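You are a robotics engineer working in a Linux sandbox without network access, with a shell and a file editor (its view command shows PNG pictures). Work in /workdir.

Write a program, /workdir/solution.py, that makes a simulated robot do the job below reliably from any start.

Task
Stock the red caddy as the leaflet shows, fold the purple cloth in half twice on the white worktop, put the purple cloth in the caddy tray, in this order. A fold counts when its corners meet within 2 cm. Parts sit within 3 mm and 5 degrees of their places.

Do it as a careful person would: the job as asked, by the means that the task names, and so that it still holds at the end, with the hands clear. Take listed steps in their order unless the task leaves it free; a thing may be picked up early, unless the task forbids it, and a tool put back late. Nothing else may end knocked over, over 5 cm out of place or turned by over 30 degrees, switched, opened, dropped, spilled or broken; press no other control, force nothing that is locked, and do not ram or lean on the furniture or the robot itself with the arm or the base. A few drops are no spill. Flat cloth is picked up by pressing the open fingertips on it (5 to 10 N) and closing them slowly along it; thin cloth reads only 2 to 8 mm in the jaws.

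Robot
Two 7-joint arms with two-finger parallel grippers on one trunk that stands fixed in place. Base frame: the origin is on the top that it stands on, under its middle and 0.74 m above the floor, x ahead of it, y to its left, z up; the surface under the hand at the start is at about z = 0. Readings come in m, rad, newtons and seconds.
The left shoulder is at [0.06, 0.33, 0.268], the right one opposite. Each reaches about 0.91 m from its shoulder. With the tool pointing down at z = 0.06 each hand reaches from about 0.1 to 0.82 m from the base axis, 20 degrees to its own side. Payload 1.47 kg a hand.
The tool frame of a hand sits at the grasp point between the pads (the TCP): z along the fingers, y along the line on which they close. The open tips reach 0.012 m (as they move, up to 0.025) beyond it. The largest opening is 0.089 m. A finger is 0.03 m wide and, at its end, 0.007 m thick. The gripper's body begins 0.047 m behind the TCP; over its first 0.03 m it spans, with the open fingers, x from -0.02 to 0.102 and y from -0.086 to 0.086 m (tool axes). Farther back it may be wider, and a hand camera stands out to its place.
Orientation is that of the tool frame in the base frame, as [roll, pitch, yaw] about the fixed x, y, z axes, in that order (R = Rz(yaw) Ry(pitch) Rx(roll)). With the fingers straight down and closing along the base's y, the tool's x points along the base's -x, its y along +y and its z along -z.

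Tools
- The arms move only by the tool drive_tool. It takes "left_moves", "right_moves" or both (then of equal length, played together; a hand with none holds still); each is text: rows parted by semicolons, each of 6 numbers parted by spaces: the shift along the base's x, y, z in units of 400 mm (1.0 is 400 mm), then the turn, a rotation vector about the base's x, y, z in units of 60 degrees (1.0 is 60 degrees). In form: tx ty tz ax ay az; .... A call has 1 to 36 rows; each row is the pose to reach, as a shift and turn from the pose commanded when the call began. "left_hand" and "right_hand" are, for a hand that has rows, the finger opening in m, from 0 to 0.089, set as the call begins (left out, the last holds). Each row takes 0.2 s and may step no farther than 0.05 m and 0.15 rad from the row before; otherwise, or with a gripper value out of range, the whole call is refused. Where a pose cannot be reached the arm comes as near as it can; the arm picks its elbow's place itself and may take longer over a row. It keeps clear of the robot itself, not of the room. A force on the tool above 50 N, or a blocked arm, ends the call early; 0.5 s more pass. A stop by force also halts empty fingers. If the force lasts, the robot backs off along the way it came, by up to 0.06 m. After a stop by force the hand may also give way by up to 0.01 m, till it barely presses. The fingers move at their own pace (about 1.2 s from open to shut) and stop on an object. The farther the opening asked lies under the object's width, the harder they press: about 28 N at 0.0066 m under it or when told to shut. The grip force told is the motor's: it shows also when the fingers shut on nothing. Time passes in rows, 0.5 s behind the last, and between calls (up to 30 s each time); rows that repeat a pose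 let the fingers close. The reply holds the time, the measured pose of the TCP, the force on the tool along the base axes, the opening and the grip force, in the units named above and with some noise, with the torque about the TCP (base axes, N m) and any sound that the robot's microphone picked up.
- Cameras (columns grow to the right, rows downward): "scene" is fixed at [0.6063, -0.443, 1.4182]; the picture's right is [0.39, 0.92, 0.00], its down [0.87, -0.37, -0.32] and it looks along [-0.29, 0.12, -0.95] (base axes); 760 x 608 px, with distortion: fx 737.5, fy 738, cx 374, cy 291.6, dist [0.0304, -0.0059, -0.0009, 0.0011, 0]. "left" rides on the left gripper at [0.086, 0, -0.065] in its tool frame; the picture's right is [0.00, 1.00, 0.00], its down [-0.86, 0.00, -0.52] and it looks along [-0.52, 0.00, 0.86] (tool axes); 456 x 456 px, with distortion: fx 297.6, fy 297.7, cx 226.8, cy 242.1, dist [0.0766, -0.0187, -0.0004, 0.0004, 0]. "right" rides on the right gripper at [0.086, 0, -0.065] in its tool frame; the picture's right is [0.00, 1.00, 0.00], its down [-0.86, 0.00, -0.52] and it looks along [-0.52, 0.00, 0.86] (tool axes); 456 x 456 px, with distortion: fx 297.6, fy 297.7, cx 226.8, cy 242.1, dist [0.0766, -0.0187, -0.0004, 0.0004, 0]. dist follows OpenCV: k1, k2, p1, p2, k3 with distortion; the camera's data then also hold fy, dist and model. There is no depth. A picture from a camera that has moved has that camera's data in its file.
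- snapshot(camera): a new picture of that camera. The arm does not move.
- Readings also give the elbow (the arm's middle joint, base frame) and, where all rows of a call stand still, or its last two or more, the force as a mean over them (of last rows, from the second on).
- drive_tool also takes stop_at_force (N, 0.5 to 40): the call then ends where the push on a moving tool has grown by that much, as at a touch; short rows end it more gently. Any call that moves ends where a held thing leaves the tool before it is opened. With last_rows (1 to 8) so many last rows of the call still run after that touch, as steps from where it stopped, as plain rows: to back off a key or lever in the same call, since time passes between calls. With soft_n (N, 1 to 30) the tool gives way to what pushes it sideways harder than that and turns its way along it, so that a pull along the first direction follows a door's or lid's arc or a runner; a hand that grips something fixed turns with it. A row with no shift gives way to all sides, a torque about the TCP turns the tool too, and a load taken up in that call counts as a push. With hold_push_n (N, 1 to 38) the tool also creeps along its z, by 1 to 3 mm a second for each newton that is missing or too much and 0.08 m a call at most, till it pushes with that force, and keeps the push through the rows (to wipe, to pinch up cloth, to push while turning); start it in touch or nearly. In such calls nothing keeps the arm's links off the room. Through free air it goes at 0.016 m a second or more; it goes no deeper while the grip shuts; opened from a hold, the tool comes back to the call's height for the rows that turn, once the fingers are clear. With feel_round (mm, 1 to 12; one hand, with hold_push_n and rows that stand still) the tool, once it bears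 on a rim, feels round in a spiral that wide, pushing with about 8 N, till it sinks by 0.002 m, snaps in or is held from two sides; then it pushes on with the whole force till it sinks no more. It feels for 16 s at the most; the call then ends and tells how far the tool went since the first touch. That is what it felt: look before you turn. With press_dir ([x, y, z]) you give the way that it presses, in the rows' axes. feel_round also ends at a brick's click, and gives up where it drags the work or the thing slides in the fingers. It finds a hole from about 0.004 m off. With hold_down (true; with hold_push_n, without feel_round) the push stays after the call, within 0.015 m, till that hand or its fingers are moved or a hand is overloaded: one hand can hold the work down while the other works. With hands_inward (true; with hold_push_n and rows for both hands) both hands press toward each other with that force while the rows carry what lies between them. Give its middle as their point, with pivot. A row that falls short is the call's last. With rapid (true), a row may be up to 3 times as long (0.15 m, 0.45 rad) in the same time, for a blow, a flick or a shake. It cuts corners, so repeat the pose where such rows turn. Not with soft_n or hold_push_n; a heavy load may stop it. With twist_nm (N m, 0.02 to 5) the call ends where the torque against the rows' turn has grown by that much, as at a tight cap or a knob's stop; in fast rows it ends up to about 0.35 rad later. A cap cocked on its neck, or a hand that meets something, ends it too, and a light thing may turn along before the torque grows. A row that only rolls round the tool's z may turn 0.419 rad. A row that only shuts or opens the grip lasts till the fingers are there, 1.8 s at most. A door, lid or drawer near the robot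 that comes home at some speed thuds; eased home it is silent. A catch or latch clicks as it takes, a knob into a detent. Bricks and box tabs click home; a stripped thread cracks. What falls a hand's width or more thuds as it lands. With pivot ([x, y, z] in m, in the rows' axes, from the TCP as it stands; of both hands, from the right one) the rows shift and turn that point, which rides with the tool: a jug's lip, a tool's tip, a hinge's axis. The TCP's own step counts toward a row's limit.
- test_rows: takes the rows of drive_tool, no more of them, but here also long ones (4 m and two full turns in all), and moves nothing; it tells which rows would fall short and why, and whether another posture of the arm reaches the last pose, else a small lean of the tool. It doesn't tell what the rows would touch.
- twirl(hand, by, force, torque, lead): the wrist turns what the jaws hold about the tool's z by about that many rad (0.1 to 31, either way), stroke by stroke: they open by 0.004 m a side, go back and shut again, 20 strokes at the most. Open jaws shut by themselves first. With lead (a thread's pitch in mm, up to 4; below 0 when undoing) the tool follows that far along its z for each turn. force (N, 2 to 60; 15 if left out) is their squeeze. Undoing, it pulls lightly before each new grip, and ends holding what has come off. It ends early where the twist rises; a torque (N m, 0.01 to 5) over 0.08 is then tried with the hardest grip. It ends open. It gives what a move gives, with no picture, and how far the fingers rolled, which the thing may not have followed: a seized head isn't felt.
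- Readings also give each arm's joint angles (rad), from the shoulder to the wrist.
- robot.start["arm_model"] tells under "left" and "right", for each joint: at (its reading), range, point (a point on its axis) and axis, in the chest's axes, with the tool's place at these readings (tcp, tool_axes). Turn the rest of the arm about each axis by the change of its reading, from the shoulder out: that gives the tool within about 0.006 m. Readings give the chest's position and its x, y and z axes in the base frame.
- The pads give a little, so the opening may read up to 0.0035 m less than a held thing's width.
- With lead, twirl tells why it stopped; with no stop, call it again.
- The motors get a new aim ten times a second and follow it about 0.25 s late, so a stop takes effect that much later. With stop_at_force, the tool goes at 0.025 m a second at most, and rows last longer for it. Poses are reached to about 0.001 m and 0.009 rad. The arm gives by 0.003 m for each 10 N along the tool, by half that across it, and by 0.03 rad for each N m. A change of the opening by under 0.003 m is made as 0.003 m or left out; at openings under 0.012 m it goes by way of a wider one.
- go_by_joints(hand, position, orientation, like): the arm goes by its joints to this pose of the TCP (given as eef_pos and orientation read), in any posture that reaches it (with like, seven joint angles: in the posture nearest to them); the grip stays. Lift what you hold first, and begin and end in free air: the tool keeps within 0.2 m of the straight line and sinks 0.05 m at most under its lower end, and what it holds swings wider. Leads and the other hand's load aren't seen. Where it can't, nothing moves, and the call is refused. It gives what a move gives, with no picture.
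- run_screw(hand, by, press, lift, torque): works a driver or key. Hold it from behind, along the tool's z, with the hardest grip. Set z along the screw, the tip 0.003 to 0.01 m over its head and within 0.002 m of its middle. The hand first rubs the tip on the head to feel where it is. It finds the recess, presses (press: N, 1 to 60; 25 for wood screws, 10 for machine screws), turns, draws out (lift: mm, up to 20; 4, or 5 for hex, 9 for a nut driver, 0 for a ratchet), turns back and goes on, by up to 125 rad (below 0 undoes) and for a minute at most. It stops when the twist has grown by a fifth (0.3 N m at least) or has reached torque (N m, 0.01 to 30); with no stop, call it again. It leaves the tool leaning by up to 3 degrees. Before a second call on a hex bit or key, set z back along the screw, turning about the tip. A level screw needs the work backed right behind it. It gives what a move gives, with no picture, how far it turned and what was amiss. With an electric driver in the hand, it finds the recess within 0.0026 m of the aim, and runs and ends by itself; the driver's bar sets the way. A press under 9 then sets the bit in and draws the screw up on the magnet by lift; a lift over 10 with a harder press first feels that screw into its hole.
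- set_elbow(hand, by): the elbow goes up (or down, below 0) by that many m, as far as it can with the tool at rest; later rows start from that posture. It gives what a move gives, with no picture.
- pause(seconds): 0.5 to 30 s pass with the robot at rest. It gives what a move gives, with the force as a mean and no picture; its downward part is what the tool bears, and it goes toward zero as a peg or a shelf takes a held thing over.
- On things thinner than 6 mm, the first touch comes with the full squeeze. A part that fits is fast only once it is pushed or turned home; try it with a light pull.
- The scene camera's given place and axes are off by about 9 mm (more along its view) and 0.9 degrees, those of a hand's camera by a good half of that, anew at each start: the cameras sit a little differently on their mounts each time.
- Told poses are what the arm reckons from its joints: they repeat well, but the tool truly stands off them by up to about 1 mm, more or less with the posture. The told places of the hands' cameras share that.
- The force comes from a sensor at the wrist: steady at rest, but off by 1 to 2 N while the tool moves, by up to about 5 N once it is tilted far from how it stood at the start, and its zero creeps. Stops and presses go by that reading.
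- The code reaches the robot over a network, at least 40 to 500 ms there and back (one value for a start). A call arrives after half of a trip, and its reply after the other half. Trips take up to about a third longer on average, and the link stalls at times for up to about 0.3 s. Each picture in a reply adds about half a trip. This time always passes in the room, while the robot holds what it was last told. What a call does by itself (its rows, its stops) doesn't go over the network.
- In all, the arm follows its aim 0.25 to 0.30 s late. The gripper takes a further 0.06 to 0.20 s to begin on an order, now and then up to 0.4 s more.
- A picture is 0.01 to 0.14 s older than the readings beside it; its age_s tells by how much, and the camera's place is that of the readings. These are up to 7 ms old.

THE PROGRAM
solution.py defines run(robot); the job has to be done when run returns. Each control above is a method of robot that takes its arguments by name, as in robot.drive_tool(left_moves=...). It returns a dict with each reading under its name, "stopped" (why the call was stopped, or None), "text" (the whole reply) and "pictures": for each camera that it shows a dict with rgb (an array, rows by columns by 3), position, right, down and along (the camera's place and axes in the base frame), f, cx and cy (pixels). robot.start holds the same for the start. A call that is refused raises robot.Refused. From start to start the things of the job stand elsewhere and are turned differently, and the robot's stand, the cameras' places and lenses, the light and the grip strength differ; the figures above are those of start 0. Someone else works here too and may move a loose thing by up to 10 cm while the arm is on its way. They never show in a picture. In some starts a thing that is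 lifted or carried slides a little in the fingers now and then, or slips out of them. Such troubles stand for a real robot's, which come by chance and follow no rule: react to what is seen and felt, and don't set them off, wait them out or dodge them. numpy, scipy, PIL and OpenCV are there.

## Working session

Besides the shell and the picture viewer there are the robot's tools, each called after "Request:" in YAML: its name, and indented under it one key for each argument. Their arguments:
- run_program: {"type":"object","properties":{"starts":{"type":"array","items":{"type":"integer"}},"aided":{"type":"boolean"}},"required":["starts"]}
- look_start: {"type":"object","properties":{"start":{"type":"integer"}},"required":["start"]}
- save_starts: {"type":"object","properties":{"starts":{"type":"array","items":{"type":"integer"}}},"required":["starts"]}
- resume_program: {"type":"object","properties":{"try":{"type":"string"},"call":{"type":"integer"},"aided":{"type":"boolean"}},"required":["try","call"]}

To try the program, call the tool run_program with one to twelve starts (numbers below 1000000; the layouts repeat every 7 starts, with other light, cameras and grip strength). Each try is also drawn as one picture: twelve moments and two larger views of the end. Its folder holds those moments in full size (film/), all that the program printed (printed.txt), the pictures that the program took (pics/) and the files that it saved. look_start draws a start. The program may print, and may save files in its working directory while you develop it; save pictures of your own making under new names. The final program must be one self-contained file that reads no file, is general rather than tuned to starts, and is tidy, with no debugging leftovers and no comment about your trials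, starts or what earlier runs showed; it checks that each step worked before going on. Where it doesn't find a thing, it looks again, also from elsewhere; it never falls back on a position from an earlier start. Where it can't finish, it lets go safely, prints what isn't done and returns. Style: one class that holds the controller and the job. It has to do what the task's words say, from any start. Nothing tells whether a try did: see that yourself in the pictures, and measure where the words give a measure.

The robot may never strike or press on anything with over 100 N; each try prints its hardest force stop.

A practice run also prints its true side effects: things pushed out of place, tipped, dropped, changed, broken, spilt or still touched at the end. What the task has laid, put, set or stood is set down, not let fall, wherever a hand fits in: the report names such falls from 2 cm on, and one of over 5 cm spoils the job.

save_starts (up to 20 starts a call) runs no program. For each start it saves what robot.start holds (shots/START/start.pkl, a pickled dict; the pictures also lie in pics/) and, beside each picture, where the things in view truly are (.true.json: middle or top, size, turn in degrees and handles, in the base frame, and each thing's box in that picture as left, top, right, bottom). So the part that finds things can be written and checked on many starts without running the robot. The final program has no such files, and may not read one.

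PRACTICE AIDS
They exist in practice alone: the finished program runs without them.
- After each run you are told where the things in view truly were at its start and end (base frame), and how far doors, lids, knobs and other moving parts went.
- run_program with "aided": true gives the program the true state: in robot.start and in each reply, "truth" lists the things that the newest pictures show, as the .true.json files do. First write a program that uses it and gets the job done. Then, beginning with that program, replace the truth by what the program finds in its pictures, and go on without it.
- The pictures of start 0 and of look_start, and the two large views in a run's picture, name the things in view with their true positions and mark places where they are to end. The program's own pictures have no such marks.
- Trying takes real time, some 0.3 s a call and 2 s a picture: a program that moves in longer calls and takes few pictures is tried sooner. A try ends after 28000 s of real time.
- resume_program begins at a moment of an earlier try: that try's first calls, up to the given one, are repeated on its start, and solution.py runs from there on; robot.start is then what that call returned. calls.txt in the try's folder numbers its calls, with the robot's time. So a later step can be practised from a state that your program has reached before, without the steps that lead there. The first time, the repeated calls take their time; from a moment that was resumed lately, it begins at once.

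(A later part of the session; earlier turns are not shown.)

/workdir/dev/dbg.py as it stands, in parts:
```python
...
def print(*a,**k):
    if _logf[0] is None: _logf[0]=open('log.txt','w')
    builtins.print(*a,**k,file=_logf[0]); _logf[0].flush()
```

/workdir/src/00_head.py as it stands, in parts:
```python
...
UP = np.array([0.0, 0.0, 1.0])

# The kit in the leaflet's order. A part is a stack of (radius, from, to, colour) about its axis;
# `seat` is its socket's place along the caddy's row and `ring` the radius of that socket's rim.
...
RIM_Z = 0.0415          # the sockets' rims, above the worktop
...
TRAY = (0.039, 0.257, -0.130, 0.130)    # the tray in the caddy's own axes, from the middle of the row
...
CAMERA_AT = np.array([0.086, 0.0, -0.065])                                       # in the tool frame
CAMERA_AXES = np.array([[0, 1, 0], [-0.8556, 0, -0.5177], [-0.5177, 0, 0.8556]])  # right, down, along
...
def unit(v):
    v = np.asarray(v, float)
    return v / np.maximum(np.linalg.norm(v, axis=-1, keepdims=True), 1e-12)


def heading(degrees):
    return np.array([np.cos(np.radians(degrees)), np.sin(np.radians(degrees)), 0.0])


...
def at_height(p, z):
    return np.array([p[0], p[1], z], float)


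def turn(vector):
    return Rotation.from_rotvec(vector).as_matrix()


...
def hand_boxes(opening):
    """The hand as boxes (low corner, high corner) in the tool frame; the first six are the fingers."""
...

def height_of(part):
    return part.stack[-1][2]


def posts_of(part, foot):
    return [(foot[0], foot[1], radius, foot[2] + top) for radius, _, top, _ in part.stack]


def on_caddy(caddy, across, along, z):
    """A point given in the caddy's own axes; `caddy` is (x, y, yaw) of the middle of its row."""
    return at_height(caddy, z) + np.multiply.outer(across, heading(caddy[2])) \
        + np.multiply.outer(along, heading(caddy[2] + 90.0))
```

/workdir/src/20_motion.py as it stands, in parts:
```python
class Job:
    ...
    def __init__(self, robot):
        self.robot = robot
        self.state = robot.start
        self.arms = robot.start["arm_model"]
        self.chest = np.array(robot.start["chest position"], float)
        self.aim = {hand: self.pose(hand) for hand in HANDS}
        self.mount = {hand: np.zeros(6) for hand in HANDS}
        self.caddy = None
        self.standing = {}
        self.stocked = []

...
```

View /workdir/v/a.png

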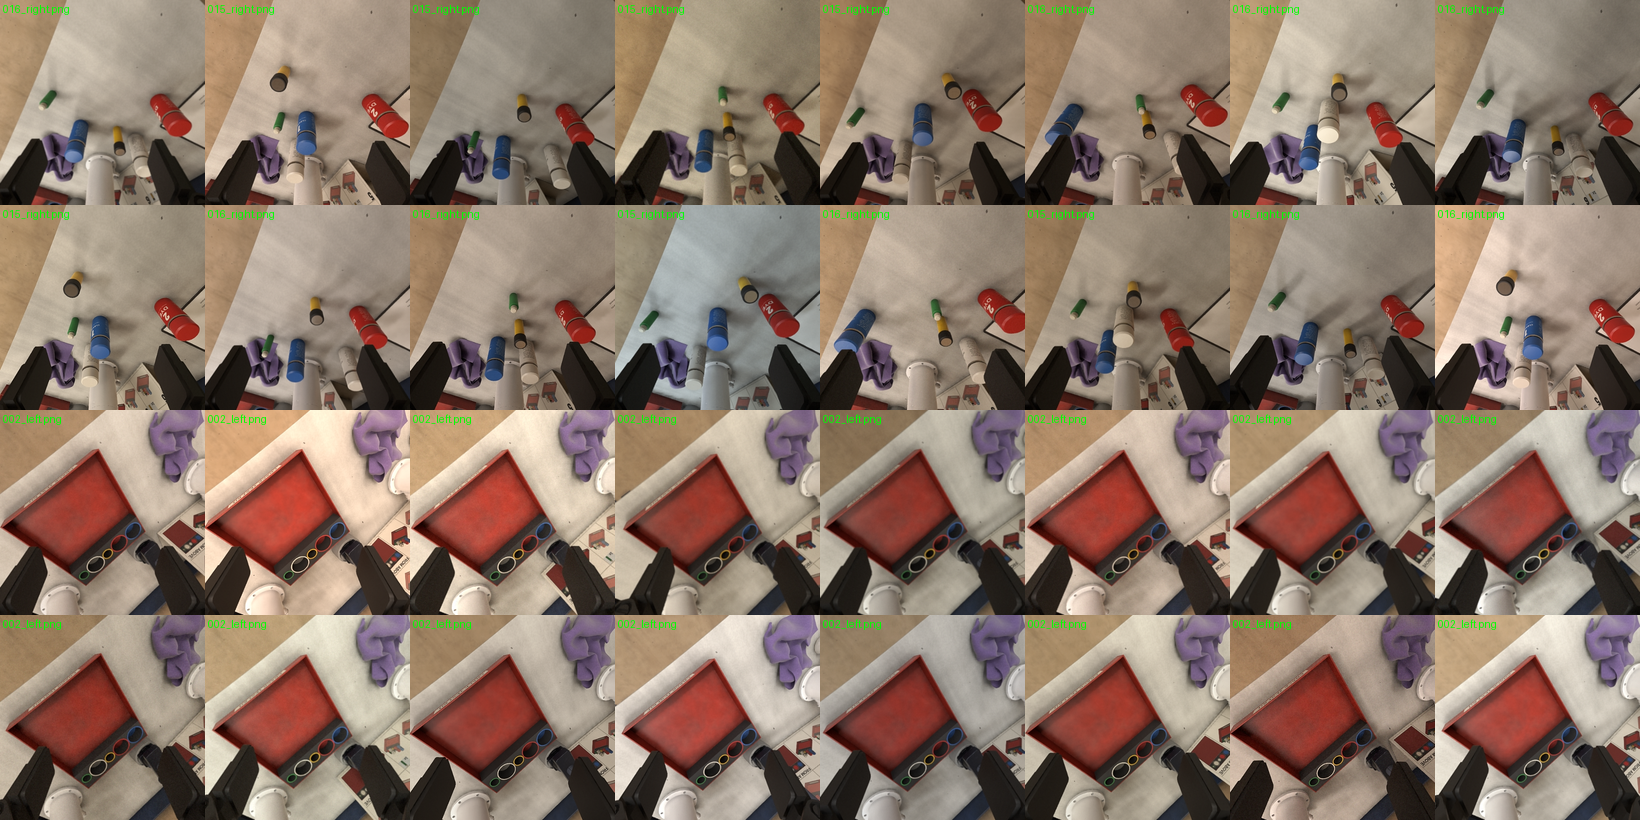

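```bash
cd /workdir; python3 - <<'EOF'
s=open('src/00_head.py').read()
a=s.index('# The kit in'); b=s.index('RIM_Z')
s=s[:a]+'''# The kit in the leaflet's order. `profile` is a part's outline as (radius, height) from foot to top, `paint`
# its colours as (colour, from, to), `seat` its socket's place along the caddy's row, `ring` that socket's rim.
CAN = [(0.026, 0.0), (0.026, 0.098), (0.025, 0.098), (0.025, 0.130), (0.022, 0.134)]
PARTS = [
    SimpleNamespace(name="cleaner can", profile=CAN, paint=[("blue", 0.0, 0.094), ("blue", 0.1, 0.13)],
                    seat=-0.0985, ring=0.029, grip=0.052, depth=0.028),
    SimpleNamespace(name="dye can", profile=CAN, paint=[("red", 0.0, 0.094), ("red", 0.1, 0.13)],
                    seat=-0.0375, ring=0.029, grip=0.052, depth=0.028),
    SimpleNamespace(name="developer can", profile=CAN, paint=[("white", 0.0, 0.094), ("white", 0.1, 0.13)],
                    seat=0.0615, ring=0.029, grip=0.052, depth=0.028),
    SimpleNamespace(name="lamp", profile=[(0.014, 0.0), (0.014, 0.074), (0.017, 0.076), (0.017, 0.104)],
                    paint=[("yellow", 0.0, 0.068), ("black", 0.076, 0.104)],
                    seat=0.012, ring=0.017, grip=0.034, depth=0.009),
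    SimpleNamespace(name="crayon", profile=[(0.012, 0.0), (0.012, 0.070), (0.008, 0.070), (0.008, 0.086)],
                    paint=[("green", 0.0, 0.068), ("white", 0.072, 0.086)],
                    seat=0.1095, ring=0.015, grip=0.024, depth=0.005),
]
HUES = {"red": (-22, 16, 0.35), "yellow": (28, 64, 0.45), "green": (85, 170, 0.25),
        "blue": (190, 236, 0.3), "purple": (243, 305, 0.16)}    # from hue, to hue, least saturation
'''+s[b:]
s=s.replace('''def height_of(part):
    return part.stack[-1][2]


def posts_of(part, foot):
    return [(foot[0], foot[1], radius, foot[2] + top) for radius, _, top, _ in part.stack]
''','''def height_of(part):
    return part.profile[-1][1]


def radius_at(part, height):
    radii, heights = np.transpose(part.profile)
    return np.interp(height, heights, radii, left=0.0, right=0.0)


def posts_of(part, foot, axis=UP):
    """Upright posts that together cover a part."""
    if axis[2] > 0.98:
        return [(foot[0], foot[1], radius, foot[2] + top) for radius, top in part.profile[1:]]
    middles = foot + np.outer(np.linspace(0.1, 0.9, 6) * height_of(part), axis)
    return [(x, y, part.grip * 0.6, z + part.grip / 2) for x, y, z in middles]
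''')
open('src/00_head.py','w').write(s)
EOF
cat > src/10_vision.py <<'EOF'
# ---------------------------------------------------------------- pictures

def view_of(picture, mount, opening, white):
    """A hand camera's picture, balanced to the worktop's `white`, with its lens and corrected place."""
    told_axes = Rotation.from_matrix(np.column_stack([picture[k] for k in ("right", "down", "along")])).as_matrix()
    view = SimpleNamespace(
        rgb=np.asarray(picture["rgb"], np.float32) / np.float32(white),
        focal=np.array([picture["f"], picture["fy"]]), middle=np.array([picture["cx"], picture["cy"]]),
        dist=np.array(picture["dist"], float), told=(np.array(picture["position"], float), told_axes))
    remount(view, mount)
    covered = np.zeros(view.rgb.shape[:2], np.uint8)
    for low, high in hand_boxes(opening)[:6]:
        corners = np.stack(np.meshgrid(*zip(low, high)), -1).reshape(-1, 3)
        pixels = project(view, view.told[0] + (corners - CAMERA_AT) @ CAMERA_AXES.T @ told_axes.T)
        cv2.fillConvexPoly(covered, cv2.convexHull(pixels.astype(np.int32)), 1)
    view.free = cv2.dilate(covered, np.ones((11, 11), np.uint8)) == 0
    view.free[[0, 1, -2, -1], :] = view.free[:, [0, 1, -2, -1]] = False
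    hue, tint, light = cv2.split(cv2.cvtColor(cv2.GaussianBlur(view.rgb, (0, 0), 0.8), cv2.COLOR_RGB2HSV))
    view.masks = {name: ((hue - low) % 360 < high - low) & (tint > least) & (light > 0.1)
                  for name, (low, high, least) in HUES.items()}
    view.masks["black"] = (light < 0.42) & (tint < 0.45)
    view.masks["white"] = (light > 0.4) & (tint < 0.3) & ~view.masks["purple"]
    return view


def remount(view, mount):
    """Sets a view's camera off its told place by `mount`: a shift and a turn in the camera's axes."""
    view.eye = view.told[0] + view.told[1] @ mount[:3]
    view.axes = view.told[1] @ turn(mount[3:])


def project(view, points):
    ahead = (points - view.eye) @ view.axes
    depth = np.maximum(ahead[..., 2], 1e-3)
    x, y = np.clip(ahead[..., 0] / depth, -9, 9), np.clip(ahead[..., 1] / depth, -9, 9)
    k1, k2, p1, p2 = view.dist[:4]
    square = np.minimum(x * x + y * y, 1.6)
    gain = 1 + k1 * square + k2 * square ** 2
    return np.stack([x * gain + 2 * p1 * x * y + p2 * (square + 2 * x * x),
                     y * gain + 2 * p2 * x * y + p1 * (square + 2 * y * y)], -1) * view.focal + view.middle


def pick(image, pixels):
    """The image's nearest values at the pixels; beyond its border, the border's."""
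    column = np.clip(np.rint(pixels[..., 0]), 0, image.shape[1] - 1).astype(np.intp)
    row = np.clip(np.rint(pixels[..., 1]), 0, image.shape[0] - 1).astype(np.intp)
    return image[row, column]


def sample(image, pixels):
    """The image's interpolated values at a two-dimensional array of pixels."""
    return cv2.remap(np.asarray(image, np.float32), pixels.astype(np.float32), None, cv2.INTER_LINEAR,
                     borderMode=cv2.BORDER_REPLICATE)


def plan_grid(low, high, step, z):
    """Level points: x grows with the row and y with the column."""
    x, y = np.meshgrid(np.arange(low[0], high[0], step), np.arange(low[1], high[1], step), indexing="ij")
    return np.dstack([x, y, np.full_like(x, z)])


def white_of(view):
    """The colour of the bare worktop in a view that shows enough of it."""
    pixels = project(view, plan_grid((0.0, -0.8), (0.38, 0.38), 0.01, 0.0))
    colours = pick(view.rgb, pixels)[pick(view.free, pixels)]
    plain = colours[colours.min(1) > 0.62 * colours.max(1)]
    return np.median(plain[plain.sum(1) >= np.percentile(plain.sum(1), 50)], axis=0)


def peak(curves):
    """Where each row is highest, to a fraction of a step, and how high."""
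    best = np.clip(curves.argmax(1), 1, curves.shape[1] - 2)
    before, top, after = (curves[np.arange(len(curves)), best + k] for k in (-1, 0, 1))
    return best + np.clip(0.5 * (before - after) / np.minimum(before - 2 * top + after, -1e-9), -1, 1), top


def across(view, points, tangents):
    """The pixels of points on curves, and the curves' normals in the picture."""
    pixels = project(view, points)
    along = unit(project(view, points + 1e-3 * tangents) - pixels)
    return pixels, np.stack([along[..., 1], -along[..., 0]], -1)


# ---------------------------------------------------------------- the caddy

def rough_caddy(view):
    """(x, y, yaw) of the caddy from its red tray beside its dark row of sockets, or None."""
    step = 0.006
    grid = plan_grid((-0.2, -0.6), (0.6, 0.6), step, 0.025)
    pixels = project(view, grid)
    red, dark, white = (np.float32(pick(view.masks[name] & view.free, pixels)) for name in ("red", "black", "white"))
    offsets = plan_grid((-0.3, -0.3), (0.301, 0.301), step, 0.0)
    best = (0.0, None)
    for yaw in range(-180, 180, 4):
        x, y = offsets @ heading(yaw), np.abs(offsets @ heading(yaw + 90))
        tray = np.float32((x > TRAY[0]) & (x < TRAY[1]) & (y < TRAY[3]))
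        row = np.float32((np.abs(x) < TRAY[0]) & (y < TRAY[3]))
        score = sum(cv2.filter2D(image, -1, kernel, borderType=cv2.BORDER_CONSTANT)
                    for image, kernel in ((red - white, tray), (dark - white - red / 2, row))) / tray.sum()
        at = np.unravel_index(score.argmax(), score.shape)
        if score[at] > best[0]:
            best = (score[at], np.r_[grid[at][:2], yaw])
    return best[1] if best[0] > 0.5 else None


def rim_points(caddy, parts, out=0.0):
    """Points on the sockets' rims (or `out` beyond them), except where neighbouring rims touch."""
    angles = np.radians([a for a in range(0, 360, 6) if abs(a % 180 - 90) > 22])
    return np.concatenate([on_caddy(caddy, np.multiply.outer(np.cos(angles), part.ring + out),
                                    part.seat + np.multiply.outer(np.sin(angles), part.ring + out), RIM_Z)
                           for part in parts])


def match_rims(view, caddy, parts, spread):
    """The caddy's place, within `spread` of the given one, at which the rims show best; and how well."""
    grid = plan_grid(caddy[:2] - 0.2, caddy[:2] + 0.2, 0.001, RIM_Z)
    pixels = project(view, grid)
    light = cv2.GaussianBlur(sample(view.rgb.max(2), pixels), (0, 0), 0.8)
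    ridge = cv2.morphologyEx(light, cv2.MORPH_TOPHAT, cv2.getStructuringElement(cv2.MORPH_ELLIPSE, (7, 7)))
    ridge = np.minimum(ridge / 0.12, 1.0) * pick(view.free, pixels)
    shifts = plan_grid((-spread, -spread), (spread, spread), 0.001, 0.0).reshape(-1, 3)
    best = (-1.0, None)
    for yaw in caddy[2] + np.arange(-400 * spread, 400 * spread + 0.1, 1.0):
        cells = (rim_points(np.r_[caddy[:2], yaw], parts) + shifts[:, None] - grid[0, 0]) / 0.001
        scores = pick(ridge, cells[..., 1::-1]).mean(1)
        if scores.max() > best[0]:
            best = (scores.max(), np.r_[caddy[:2] + shifts[scores.argmax(), :2], yaw])
    return best[1], best[0]


def measure_rims(view, caddy, parts, hidden=None):
    """Which of the rim points show clearly, and the pixels at which they truly lie."""
    step = 0.00025
    outs = np.arange(-18, 19) * step
    pixels = project(view, rim_points(caddy, parts, outs))
    slope = ndimage.gaussian_filter1d(sample(view.rgb.max(2), pixels), 1.5, axis=1, order=1)
    (inner, rise), (outer, fall) = peak(slope[:, :21]), peak(-slope[:, 16:])
    outer += 16
    clear = pick(view.free if hidden is None else view.free & ~hidden, pixels).all(1)
    good = np.flatnonzero(clear & (np.minimum(rise, fall) > 0.006) & (np.abs((outer - inner) * step - 0.003) < 0.0012))
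    share = ((inner + outer)[good] / 2 / (len(outs) - 1))[:, None]
    return good, pixels[good, 0] * (1 - share) + pixels[good, -1] * share


def rim_misses(view, caddy, parts, good, pixels):
    """How far, in pixels across the rims, the measured points lie from the modelled ones."""
    points = rim_points(caddy, parts)[good]
    outward = rim_points(caddy, parts, 1.0)[good] - points
    modelled, normals = across(view, points, np.cross(UP, outward))
    return np.sum((pixels - modelled) * normals, axis=1)


def fit_caddy(views, caddy, parts):
    """The camera's mounting error and the caddy's place that fit the rims in several views, and the misfit."""
    found = []
    for view in views:
        place, score = match_rims(view, caddy, parts, 0.022)
        if score > 0.45:
            found.append((view, measure_rims(view, place, parts)))

    def misses(values):
        for view, _ in found:
            remount(view, values[:6])
        rims = [rim_misses(view, values[6:], parts, *marks) for view, marks in found]
        return np.concatenate(rims + [values[:3] / 0.005, values[3:6] / 0.012])

    if len(found) < 3:
        return None
    values = np.r_[np.zeros(6), caddy]
    for _ in range(2):
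        fit = least_squares(misses, values, loss="soft_l1", f_scale=0.3, x_scale=[1e-3] * 8 + [0.1])
        values = fit.x
        misses(values)
        found = [(view, measure_rims(view, values[6:], parts)) for view, _ in found]
    return values[:6], values[6:], float(np.median(np.abs(fit.fun)))


def refit_caddy(view, caddy, parts, hidden=None):
    """The caddy's place corrected by the rims in one view, or None if too little of them shows there."""
    place = match_rims(view, caddy, parts, 0.003)[0]
    for _ in range(2):
        marks = measure_rims(view, place, parts, hidden)
        if len(marks[0]) < 15:
            return None
        place = least_squares(
            lambda v: np.r_[rim_misses(view, v, parts, *marks), (v - caddy) / (0.005, 0.005, 0.1)],
            place, loss="soft_l1", f_scale=0.3, x_scale=[1e-3, 1e-3, 0.1]).x
    return place if np.median(np.abs(rim_misses(view, place, parts, *marks))) < 0.5 else None


# ---------------------------------------------------------------- the parts

def facing(view, feet, axes):
    """For parts at `feet`: the ways toward the camera and sideways, and the camera's distance and height."""
    to_eye = view.eye - feet
    height = np.sum(to_eye * axes, -1, keepdims=True)
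    level = to_eye - height * axes
    return unit(level), np.cross(axes, unit(level)), np.linalg.norm(level, axis=-1, keepdims=True), height


def paint_share(view, part, feet, axes):
    """For each of many poses: how much of the part's colours shows there, and whether it is in sight."""
    toward = facing(view, feet, axes)[0]
    shares, sights = [], []
    for colour, low, high in part.paint:
        heights = np.linspace(low, high, int((high - low) / 0.015) + 3)[1:-1]
        pixels = project(view, feet[:, None] + heights[:, None] * axes[:, None]
                         + radius_at(part, heights)[:, None] * toward[:, None])
        shares.append(pick(view.masks[colour], pixels))
        sights.append(pick(view.free, pixels))
    shares, sights = np.hstack(shares), np.hstack(sights)
    return (shares & sights).sum(1) / np.maximum(sights.sum(1), 1), sights.mean(1) > 0.7


def edge_share(view, part, feet, axes):
    """For each of many poses: how much of the part's outline the picture's edges follow."""
    if not hasattr(view, "edges"):
        logs = cv2.GaussianBlur(np.log(view.rgb + 0.15), (0, 0), 0.9)
        gx, gy = cv2.Sobel(logs, -1, 1, 0, scale=1 / 8), cv2.Sobel(logs, -1, 0, 1, scale=1 / 8)
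        xx, xy, yy = (cv2.GaussianBlur(g.sum(2), (0, 0), 1.2) for g in (gx * gx, gx * gy, gy * gy))
        view.edges = np.dstack([xx - yy, 2 * xy]) / (xx + yy + 4e-4)[..., None] * view.free[..., None]
    toward, side, distance, eye_height = (v[:, None] for v in facing(view, feet, axes))
    feet, axes, top = feet[:, None], axes[:, None], height_of(part)
    heights = np.tile(np.linspace(0.06, 0.94, 7) * top, 2)[:, None]
    radii = radius_at(part, heights)
    cosine = np.minimum(radii / distance, 1.0)
    points = [feet + heights * axes + radii * (cosine * toward + np.repeat([[1], [-1]], 7, 0) * side
                                               * np.sqrt(1 - cosine ** 2))]
    tangents = [np.broadcast_to(axes, points[0].shape)]
    angles = np.radians([[-55], [-28], [0], [28], [55]])
    for height, radius, sign in ((0.0, part.profile[0][0], np.where(eye_height < 0, -1, 1)),
                                 (part.profile[1][1], part.profile[1][0], 1),
                                 (top, part.profile[-1][0], np.where(eye_height > top, -1, 1))):
        points.append(feet + height * axes + radius * (sign * np.cos(angles) * toward + np.sin(angles) * side))
        tangents.append(np.cos(angles) * side - sign * np.sin(angles) * toward)
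    pixels, normals = across(view, np.concatenate(points, 1), np.concatenate(tangents, 1))
    edges = pick(view.edges, pixels)
    return np.mean(edges[..., 0] * (normals[..., 0] ** 2 - normals[..., 1] ** 2)
                   + edges[..., 1] * 2 * normals[..., 0] * normals[..., 1], axis=1)


def best_pose(views, part, feet, axes):
    """The pose among many that the views bear out best, as (foot, axis, score from 0 to 1)."""
    total, count = np.zeros(len(feet)), np.zeros(len(feet))
    for view in views:
        for first in range(0, len(feet), 40000):
            some = np.arange(first, min(first + 40000, len(feet)))
            paint, sight = paint_share(view, part, feet[some], axes[some])
            count[some] += sight
            likely = sight & (paint > 0.4)
            total[some[likely]] += paint[likely] * edge_share(view, part, feet[some[likely]], axes[some[likely]])
    scores = total / (np.maximum(count, 1) + 0.5 * (len(views) > 1)) * (1 + 0.5 / len(views) * (len(views) > 1))
    best = scores.argmax()
    return feet[best], axes[best], float(scores[best])


def outline(view, part, foot, axis):
    """The visible outline of a part as (height, radius, angle from the camera's side, runs round it)."""
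    distance, eye_height = (float(v[0]) for v in facing(view, foot, axis)[2:])
    corners = np.array([(0.0, 0.0), *part.profile, (0.0, height_of(part))])
    normals = unit(np.diff(corners, axis=0)[:, ::-1] * (1, -1))
    angles = np.radians(np.arange(5, 360, 10))
    marks = []
    for k, (radius, height) in enumerate(corners[1:-1]):
        to_eye = np.c_[distance * np.cos(angles) - radius, np.full(len(angles), eye_height - height)]
        fronts = unit(to_eye) @ normals[k:k + 2].T
        marks += [(height, radius, a, 1) for a in angles[fronts.prod(1) < -0.004]]
    for (radius, low), (upper, high) in zip(part.profile, part.profile[1:]):
        if radius == upper and distance > 1.2 * radius:
            marks += [(height, radius, sign * np.arccos(radius / distance), 0)
                      for height in np.arange(low + 0.004, high - 0.003, 0.004) for sign in (1, -1)]
    marks = np.array(marks)
    points = np.c_[marks[:, 1] * np.cos(marks[:, 2]), marks[:, 1] * np.sin(marks[:, 2]), marks[:, 0]]
    rays = points[:, None] + np.arange(0.002, 0.1, 0.003)[:, None] * unit((distance, 0, eye_height) - points)[:, None]
    return marks[(np.hypot(rays[..., 0], rays[..., 1]) > radius_at(part, rays[..., 2]) - 0.0003).all(1)]


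def outline_pixels(view, marks, foot, axis):
    toward, side = facing(view, foot, axis)[:2]
    height, radius, angle, circle = marks.T[..., None]
    return across(view, foot + height * axis + radius * (np.cos(angle) * toward + np.sin(angle) * side),
                  np.where(circle > 0, np.cos(angle) * side - np.sin(angle) * toward, axis))


def fit_part(views, part, pose_of, spreads):
    """Fits the outline; `pose_of` makes (foot, axis) of values that are expected within `spreads` of zero.

    Returns the foot, the axis and the share of the outline that lies on edges.
    """
    values = np.zeros(len(spreads))
    for reach in (9, 6, 3, 2):
        found = []
        for view in views:
            marks = outline(view, part, *pose_of(values))
            pixels, normals = outline_pixels(view, marks, *pose_of(values))
            offsets = np.arange(-2 * reach - 4, 2 * reach + 5) / 2
            strips = pixels[:, None] + offsets[:, None] * normals[:, None]
            slope = np.linalg.norm(ndimage.gaussian_filter1d(sample(view.rgb, strips), 1.6, axis=1, order=1), axis=2)
            at, strength = peak((np.sqrt(slope) * np.exp(-0.5 * (offsets / (1.2 * reach + 2)) ** 2))[:, 3:-3])
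            edge = pixels + (offsets[3] + at / 2)[:, None] * normals
            shown = pick(view.free, pixels)
            found.append((view, marks[shown], edge[shown], np.clip((strength[shown] - 0.05) / 0.08, 0.0, 1.0)))

        def misses(trial, weighted=True):
            rows = []
            for view, marks, edge, weight in found:
                pixels, normals = outline_pixels(view, marks, *pose_of(trial))
                rows.append(np.sum((edge - pixels) * normals, axis=1) * (weight if weighted else 1.0))
            return np.concatenate(rows + [0.5 * trial / spreads] * weighted)

        values = least_squares(misses, values, loss="cauchy", f_scale=reach / 4, x_scale=spreads).x
    held = (np.abs(misses(values, False)) < 1.0) & (np.concatenate([weight for *_, weight in found]) > 0.2)
    return (*pose_of(values), held.sum() / max(len(held), 30))


def covered_by(view, part, foot, axis):
    """The pixels that a part hides."""
    toward, side = facing(view, foot, axis)[:2]
    angles = np.radians(np.arange(0, 360, 20))[:, None]
    points = np.vstack([foot + height * axis + (radius + 0.002) * (np.cos(angles) * toward + np.sin(angles) * side)
                        for radius, height in part.profile])
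    mask = np.zeros(view.free.shape, np.uint8)
    cv2.fillConvexPoly(mask, cv2.convexHull(project(view, points).astype(np.int32)), 1)
    return mask > 0


EOF
cat > dev/off.py <<'EOF'
import glob,pickle,time,sys
exec(open('/workdir/src/00_head.py').read()); exec(open('/workdir/src/10_vision.py').read())
np.set_printoptions(precision=2, suppress=True, linewidth=170)
NAMES=['cleaner can','dye can','developer can','pocket lamp','marking crayon']
def load(d): return [pickle.load(open(f,'rb')) for f in sorted(glob.glob(d+'/s*.pkl'))]
def V(p,mount=np.zeros(6),white=(200,200,200)): return view_of(p,mount,p['state'][p['hand']+'_width'],white)
def TR(p): return {t['name']:t for t in p['truth']}
def pose(p): h=p['hand']; return np.array(p['state'][h+'_eef_pos']),Rotation.from_euler('xyz',p['state'][h+'_orientation']).as_matrix()
def save(f,rgb): cv2.imwrite(f,np.ascontiguousarray(np.clip(rgb,0,255).astype(np.uint8)[...,::-1]))
def sheet(ims,cols,f='/workdir/v/a.png'):
    h=max(i.shape[0] for i in ims); w=max(i.shape[1] for i in ims); o=np.zeros((h*((len(ims)-1)//cols+1),w*cols,3))
    for k,i in enumerate(ims): o[k//cols*h:k//cols*h+i.shape[0],k%cols*w:k%cols*w+i.shape[1]]=i
    save(f,o)
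EOF
cat > dev/t1.py <<'EOF'
exec(open('/workdir/dev/off.py').read())
CAL={}
for d in sorted(glob.glob('/workdir/runs/01[01]_*')):
    P=load(d)
    for tag,h in(('calL','left'),('calR','right')):
        ps=[p for p in P if p['tag']==tag]; t=time.time()
        w=white_of(V(ps[0]))*200; vs=[V(p,white=w) for p in ps]
        c=rough_caddy(vs[0]); r=fit_caddy(vs,c,PARTS)
        print(d[-2:],h,w.round(),c*(1000,1000,1),r[0]*1000,r[1]*(1000,1000,1),'%.2f'%r[2],'%.1fs'%(time.time()-t)); CAL[d,h]=(w,r[0],r[1])
pickle.dump(CAL,open('/workdir/v/cal.pkl','wb'))
EOF
python3 dev/t1.py
```

```text
20 left [206. 189. 170.] [118.  90.   0.] [-0.44  1.53  2.47 -5.89  9.46  4.53] [107.24  95.34   0.02] 0.13 1.6s
20 right [209. 198. 182.] [106.  96.   0.] [ 3.89 -1.64 -7.2  -1.05 -1.09 -1.59] [108.68  95.36   0.05] 0.11 1.5s
21 left [248. 218. 192.] [118.  96.   0.] [ 1.52  1.37  0.79 -4.28  9.18  4.94] [108.01  96.39   0.05] 0.12 1.4s
21 right [186. 168. 150.] [112.  90.   0.] [-4.22 -1.97  1.55  0.11  0.83 -1.65] [107.9   95.49   0.03] 0.15 1.4s
22 left [228. 212. 189.] [118.  90.   0.] [ 4.05  1.53  2.49 -4.13 -2.81  6.6 ] [107.45  95.47  -0.  ] 0.16 1.5s
22 right [149. 142. 130.] [112.  90.   0.] [ -2.92  -0.22  -2.7    8.72   3.   -11.26] [107.41  93.04   0.03] 0.15 1.6s
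23 left [194. 182. 162.] [106.  90.   0.] [-7.1  -0.44 -8.16  3.79  5.73  1.49] [107.39  95.71   0.25] 0.14 1.6s
23 right [200. 186. 158.] [118. 102.   0.] [-4.77  6.66 -0.88  0.08  4.49 -7.71] [108.44  93.69  -0.08] 0.17 1.5s
24 left [177. 171. 156.] [112.  90.   0.] [-1.93  0.49  1.83 -8.23 -2.65  1.38] [107.4   95.15  -0.14] 0.15 1.4s
24 right [177. 160. 140.] [106.  90.   0.] [ 3.68 -4.15 -5.89  1.72 -5.12  7.47] [109.05  94.75  -0.14] 0.12 1.5s
25 left [205. 186. 168.] [118.  96.   0.] [ 1.56  3.35  0.49  3.96 -0.31  1.45] [108.36  95.89   0.04] 0.14 1.5s
25 right [188. 169. 149.] [112.  96.   0.] [ 1.91  2.57 -5.6   1.89 -4.61  4.49] [107.04  94.3    0.06] 0.12 1.5s
26 left [192. 183. 167.] [112.  90.   0.] [-1.09 -1.   -2.96 -4.64  7.85  0.36] [107.52  95.2    0.27] 0.15 1.5s
26 right [203. 193. 176.] [118. 102.   0.] [ 0.67  0.99 13.11 -1.16  3.85 -2.72] [108.61  95.05   0.01] 0.14 1.5s
27 left [193. 189. 177.] [112.  90.   0.] [ -2.95  -2.79  -0.41 -13.16   2.76  -2.04] [108.26  95.75   0.11] 0.16 1.5s
27 right [177. 169. 156.] [112.  90.   0.] [-4.4   2.26 -1.54  3.33 -2.34 -2.72] [106.95  95.16  -0.09] 0.11 1.5s
28 left [177. 165. 147.] [118.  84.   0.] [-3.57  4.13 -2.2  -5.36  2.32  3.02] [107.98  95.31   0.12] 0.15 1.6s
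28 right [192. 180. 160.] [106.  96.   0.] [-0.7  -2.13 -3.76 -0.72  6.38 15.95] [108.53  96.06   0.1 ] 0.13 1.5s
29 left [211. 205. 185.] [112.  84.   0.] [-0.03  5.54 -5.27 -2.81 -9.95 -0.08] [108.05  95.07  -0.19] 0.14 1.5s
29 right [209. 195. 182.] [112.  96.   0.] [ 3.45 -1.3  -1.17 -5.98 -2.59  4.86] [108.19  95.16  -0.09] 0.14 1.5s
30 left [184. 173. 159.] [118.  90.   0.] [ 1.01 -1.5   7.68 -3.28  0.4   1.05] [106.97  95.74   0.05] 0.12 1.4s
30 right [195. 179. 162.] [112. 102.   0.] [  3.47   3.05   3.16   4.74   9.56 -11.22] [107.08  93.95   0.36] 0.15 1.4s
31 left [211. 202. 192.] [106.  96.   0.] [ 1.89  1.2  -9.92  8.17 -4.13  7.61] [108.2   96.08   0.06] 0.13 1.4s
31 right [181. 191. 192.] [112.  96.   0.] [  2.34   0.96   2.75   8.08  -1.09 -10.84] [107.18  95.78   0.11] 0.17 1.4s
32 left [170. 166. 159.] [112.  90.   0.] [-2.56  2.55  1.9   2.48  4.12 -1.04] [107.98  96.11   0.07] 0.13 1.4s
32 right [201. 184. 166.] [118.  96.   0.] [-1.9   0.55 13.64  5.59  8.91  2.23] [108.37  94.77   0.02] 0.15 1.5s
33 left [198. 189. 170.] [118.  96.   0.] [3.21 1.92 3.87 3.37 0.41 2.22] [108.31  96.35  -0.05] 0.13 1.8s
33 right [172. 157. 138.] [106.  96.   0.] [ 3.76 -1.86 -1.85  0.95 -3.65 -0.74] [106.06  96.37   0.23] 0.19 1.7s
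34 left [169. 152. 137.] [118.  90.   0.] [  1.55  -5.1    8.49 -15.48   1.9  -10.57] [107.56  94.57   0.07] 0.13 1.6s
34 right [184. 174. 162.] [118. 102.   0.] [ 1.94  5.4  -0.89 -2.55  3.58 -3.11] [108.2   96.12   0.22] 0.14 1.7s
35 left [211. 204. 191.] [112.  84.   0.] [-0.05  3.99 -6.06 -5.46 -5.94 -1.13] [107.16  95.52   0.08] 0.12 1.8s
35 right [225. 205. 189.] [112.  96.   0.] [  0.57   1.77   3.44   7.19   8.53 -10.21] [107.65  94.18   0.11] 0.11 2.1s
```

```bash
cd /workdir; cat > dev/t2.py <<'EOF'
exec(open('/workdir/dev/off.py').read())
CAL=pickle.load(open('/workdir/v/cal.pkl','rb'))
g=plan_grid((-0.15,-0.88),(0.41,0.3),0.003,0.0).reshape(-1,3); g=g[np.hypot(g[:,0]-0.06,g[:,1]+0.33)>0.085]; ax=np.tile(UP,(len(g),1))
E={}
for d in sorted(glob.glob('/workdir/runs/01[01]_*')):
    P=load(d); w,m,c=CAL[d,'right']
    ps=[p for p in P if p['tag']=='survey']; vs=[V(p,m,w) for p in ps]; T={}
    for p in ps: T.update(TR(p))
    t=time.time(); line=d[-2:]
    for k,part in enumerate(PARTS):
        f,a,s=best_pose(vs,part,g,ax); tr=np.array(T[NAMES[k]]['centre'])
        far=np.linalg.norm((g-tr)[:,:2],axis=1)>0.04; s2=best_pose(vs,part,g[far],ax[far])[2]
        line+=' | %3.0f %.2f/%.2f'%(np.linalg.norm((f-tr)[:2])*1000,s,s2)
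        p=[p for p in P if p['tag']=='hover %d'%k][-1]; v=V(p,m,w)
        near=np.linalg.norm((g-tr)[:,:2],axis=1)<0.13
        f,a,s=best_pose([v],part,g[near],ax[near]); far=near&(np.linalg.norm((g-tr)[:,:2],axis=1)>0.04); s2=best_pose([v],part,g[far],ax[far])[2]
        f2,a,q=fit_part([v],part,lambda x:(f+np.r_[x,0],UP),np.array([0.01,0.01]))
        e=(f2-tr)@pose(p)[1]*1000; E.setdefault(k,[]).append(e[:2])
        line+=' h %.2f/%.2f q%.2f'%(s,s2,q)
    print(line,'%.0fs'%(time.time()-t))
for k in E: print(k,np.mean(E[k],0),np.std(E[k],0),np.abs(E[k]).max(0))
EOF
python3 dev/t2.py
```

```text
20 |   0 0.83/0.18 h 0.91/0.23 q0.94 |   3 0.82/0.12 h 0.89/0.30 q0.97 | 285 0.55/0.55 h 0.68/0.34 q0.79 |   2 0.80/0.08 h 0.85/0.00 q0.80 |   2 0.63/0.02 h 0.73/0.00 q0.78 4s
21 |   1 0.74/0.15 h 0.90/0.30 q0.76 |   1 0.83/0.21 h 0.90/0.29 q0.85 |   1 0.59/0.55 h 0.72/0.32 q0.61 |   0 0.82/0.03 h 0.84/0.00 q0.76 |   1 0.70/0.05 h 0.69/0.00 q0.73 4s
22 |   1 0.86/0.18 h 0.93/0.24 q0.86 |   0 0.77/0.15 h 0.92/0.29 q0.95 |   2 0.65/0.58 h 0.77/0.28 q0.68 |   2 0.78/0.05 h 0.88/0.00 q0.76 |   1 0.66/0.03 h 0.76/0.00 q0.76 4s
23 |   2 0.78/0.16 h 0.89/0.23 q0.88 |   2 0.74/0.18 h 0.88/0.24 q0.93 |   3 0.63/0.43 h 0.76/0.36 q0.81 |   2 0.66/0.04 h 0.84/0.00 q0.79 |   1 0.61/0.02 h 0.76/0.00 q0.72 4s
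24 |   2 0.70/0.14 h 0.89/0.24 q0.89 |   2 0.85/0.16 h 0.89/0.34 q0.96 |   1 0.69/0.54 h 0.71/0.22 q0.66 |   1 0.73/0.02 h 0.82/0.00 q0.79 |   2 0.62/0.03 h 0.85/0.00 q0.79 3s
25 |   3 0.77/0.13 h 0.91/0.31 q0.89 |   0 0.82/0.17 h 0.91/0.27 q0.92 |   4 0.60/0.51 h 0.79/0.27 q0.81 |   4 0.72/0.01 h 0.86/0.00 q0.76 |   3 0.68/0.03 h 0.74/0.00 q0.73 4s
26 |   0 0.74/0.14 h 0.88/0.34 q0.85 |   2 0.80/0.18 h 0.88/0.31 q0.92 |   0 0.67/0.41 h 0.75/0.40 q0.78 |   0 0.81/0.05 h 0.86/0.00 q0.74 |   2 0.57/0.00 h 0.71/0.00 q0.76 3s
27 |   0 0.85/0.22 h 0.93/0.28 q0.91 |   0 0.80/0.18 h 0.91/0.35 q0.94 | 296 0.50/0.50 h 0.82/0.35 q0.75 |   1 0.83/0.11 h 0.84/0.00 q0.76 |   1 0.63/0.05 h 0.69/0.00 q0.79 3s
28 |   1 0.69/0.09 h 0.91/0.31 q0.76 |   1 0.82/0.20 h 0.92/0.26 q0.95 |   1 0.60/0.56 h 0.73/0.31 q0.77 |   1 0.82/0.03 h 0.88/0.00 q0.72 |   1 0.68/0.05 h 0.76/0.00 q0.76 3s
29 |   2 0.87/0.18 h 0.92/0.24 q0.88 |   3 0.77/0.15 h 0.91/0.30 q0.94 |   1 0.52/0.51 h 0.71/0.26 q0.73 |   1 0.82/0.05 h 0.88/0.00 q0.76 |   2 0.65/0.03 h 0.70/0.02 q0.74 3s
30 |   1 0.83/0.18 h 0.91/0.24 q0.81 |   2 0.77/0.20 h 0.92/0.24 q0.91 |   2 0.67/0.44 h 0.70/0.34 q0.69 |   1 0.75/0.06 h 0.82/0.00 q0.80 |   1 0.76/0.03 h 0.76/0.00 q0.77 4s
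31 |   1 0.70/0.10 h 0.84/0.26 q0.93 |   4 0.82/0.16 h 0.85/0.36 q0.94 |   1 0.69/0.47 h 0.61/0.23 q0.72 |   1 0.69/0.02 h 0.86/0.00 q0.77 |   2 0.66/0.04 h 0.78/0.00 q0.81 3s
32 |   1 0.78/0.12 h 0.90/0.29 q0.89 |   0 0.78/0.17 h 0.90/0.30 q0.90 |   1 0.62/0.50 h 0.76/0.31 q0.85 |   2 0.64/0.04 h 0.84/0.00 q0.75 |   0 0.67/0.02 h 0.73/0.00 q0.74 4s
33 |   0 0.72/0.15 h 0.88/0.29 q0.85 |   2 0.76/0.16 h 0.90/0.32 q0.94 |   0 0.61/0.53 h 0.80/0.40 q0.82 |   2 0.83/0.04 h 0.84/0.00 q0.76 |   1 0.67/0.06 h 0.82/0.00 q0.76 4s
34 |   0 0.83/0.18 h 0.91/0.23 q0.96 |   0 0.80/0.18 h 0.86/0.28 q0.94 |   4 0.55/0.43 h 0.70/0.33 q0.71 |   5 0.76/0.05 h 0.87/0.00 q0.77 |   3 0.60/0.00 h 0.76/0.00 q0.82 3s
35 |   2 0.70/0.11 h 0.90/0.29 q0.80 |   1 0.82/0.20 h 0.91/0.27 q0.95 |   2 0.55/0.43 h 0.71/0.27 q0.73 |   1 0.81/0.03 h 0.85/0.00 q0.78 |   1 0.68/0.05 h 0.77/0.00 q0.80 4s
0 [5.37 0.36] [6.78 0.84] [16.73  1.72]
1 [0.1  0.18] [0.8  0.67] [1.49 1.38]
2 [10.46  0.09] [6.65 0.86] [18.45  1.53]
3 [ 0.88 -0.03] [2.82 0.83] [7.09 1.5 ]
4 [0.65 0.1 ] [1.24 0.88] [2.74 1.43]
```

```bash
cd /workdir; python3 - <<'EOF'
s=open('src/10_vision.py').read()
s=s.replace("    scores = total / (np.maximum(count, 1) + 0.5 * (len(views) > 1)) * (1 + 0.5 / len(views) * (len(views) > 1))\n","    scores = total / np.maximum(count, min(len(views), 2))\n")
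open('src/10_vision.py','w').write(s)
s=open('dev/t2.py').read()
s=s.replace("e=(f2-tr)@pose(p)[1]*1000","e=at_height(f2-tr,0)@pose(p)[1]*1000").replace("s2=best_pose(vs,part,g[far],ax[far])[2]\n","ff,_,s2=best_pose(vs,part,g[far],ax[far])\n        if k==2: line+=str(ff[:2])\n")
s=s.replace("    print(line,","    print(line.split('|')[2][-14:],line.split('|')[3],")
open('dev/t2.py','w').write(s)
EOF
python3 dev/t2.py
```

```text
[-0.01 -0.8 ]     3 0.54/0.35 h 0.68/0.34 q0.79  4s
[-0.01 -0.8 ]     1 0.59/0.35 h 0.72/0.32 q0.61  4s
[-0.01 -0.8 ]     2 0.65/0.37 h 0.77/0.28 q0.68  3s
[-0.   -0.81]     3 0.63/0.28 h 0.76/0.36 q0.81  4s
[-0.01 -0.8 ]     1 0.69/0.35 h 0.71/0.22 q0.66  4s
[-0.01 -0.8 ]     4 0.38/0.33 h 0.79/0.27 q0.81  4s
[ 0.05 -0.81]     0 0.72/0.27 h 0.75/0.40 q0.78  4s
[-0.01 -0.81]     4 0.48/0.32 h 0.82/0.35 q0.75  4s
[-0.01 -0.8 ]     1 0.60/0.36 h 0.73/0.31 q0.77  3s
[-0.01 -0.8 ]     1 0.52/0.33 h 0.71/0.26 q0.73  3s
[-0.01 -0.78]     2 0.67/0.28 h 0.70/0.34 q0.69  3s
[-0.01 -0.8 ]     1 0.69/0.30 h 0.61/0.23 q0.72  3s
[-0.01 -0.8 ]     1 0.66/0.32 h 0.76/0.31 q0.85  3s
[-0.01 -0.8 ]     0 0.39/0.34 h 0.80/0.40 q0.82  3s
[-0.01 -0.78]     4 0.59/0.28 h 0.70/0.33 q0.71  3s
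[ 0.23 -0.47]     2 0.55/0.28 h 0.71/0.27 q0.73  3s
0 [0.06 0.21] [0.87 0.82] [2.   1.48]
1 [-0.03  0.15] [0.75 0.8 ] [1.62 1.62]
2 [0.37 0.06] [0.94 0.93] [2.01 1.61]
3 [-0.49  0.02] [0.73 0.8 ] [2.35 1.42]
4 [0.54 0.11] [1.24 0.86] [2.58 1.33]
```

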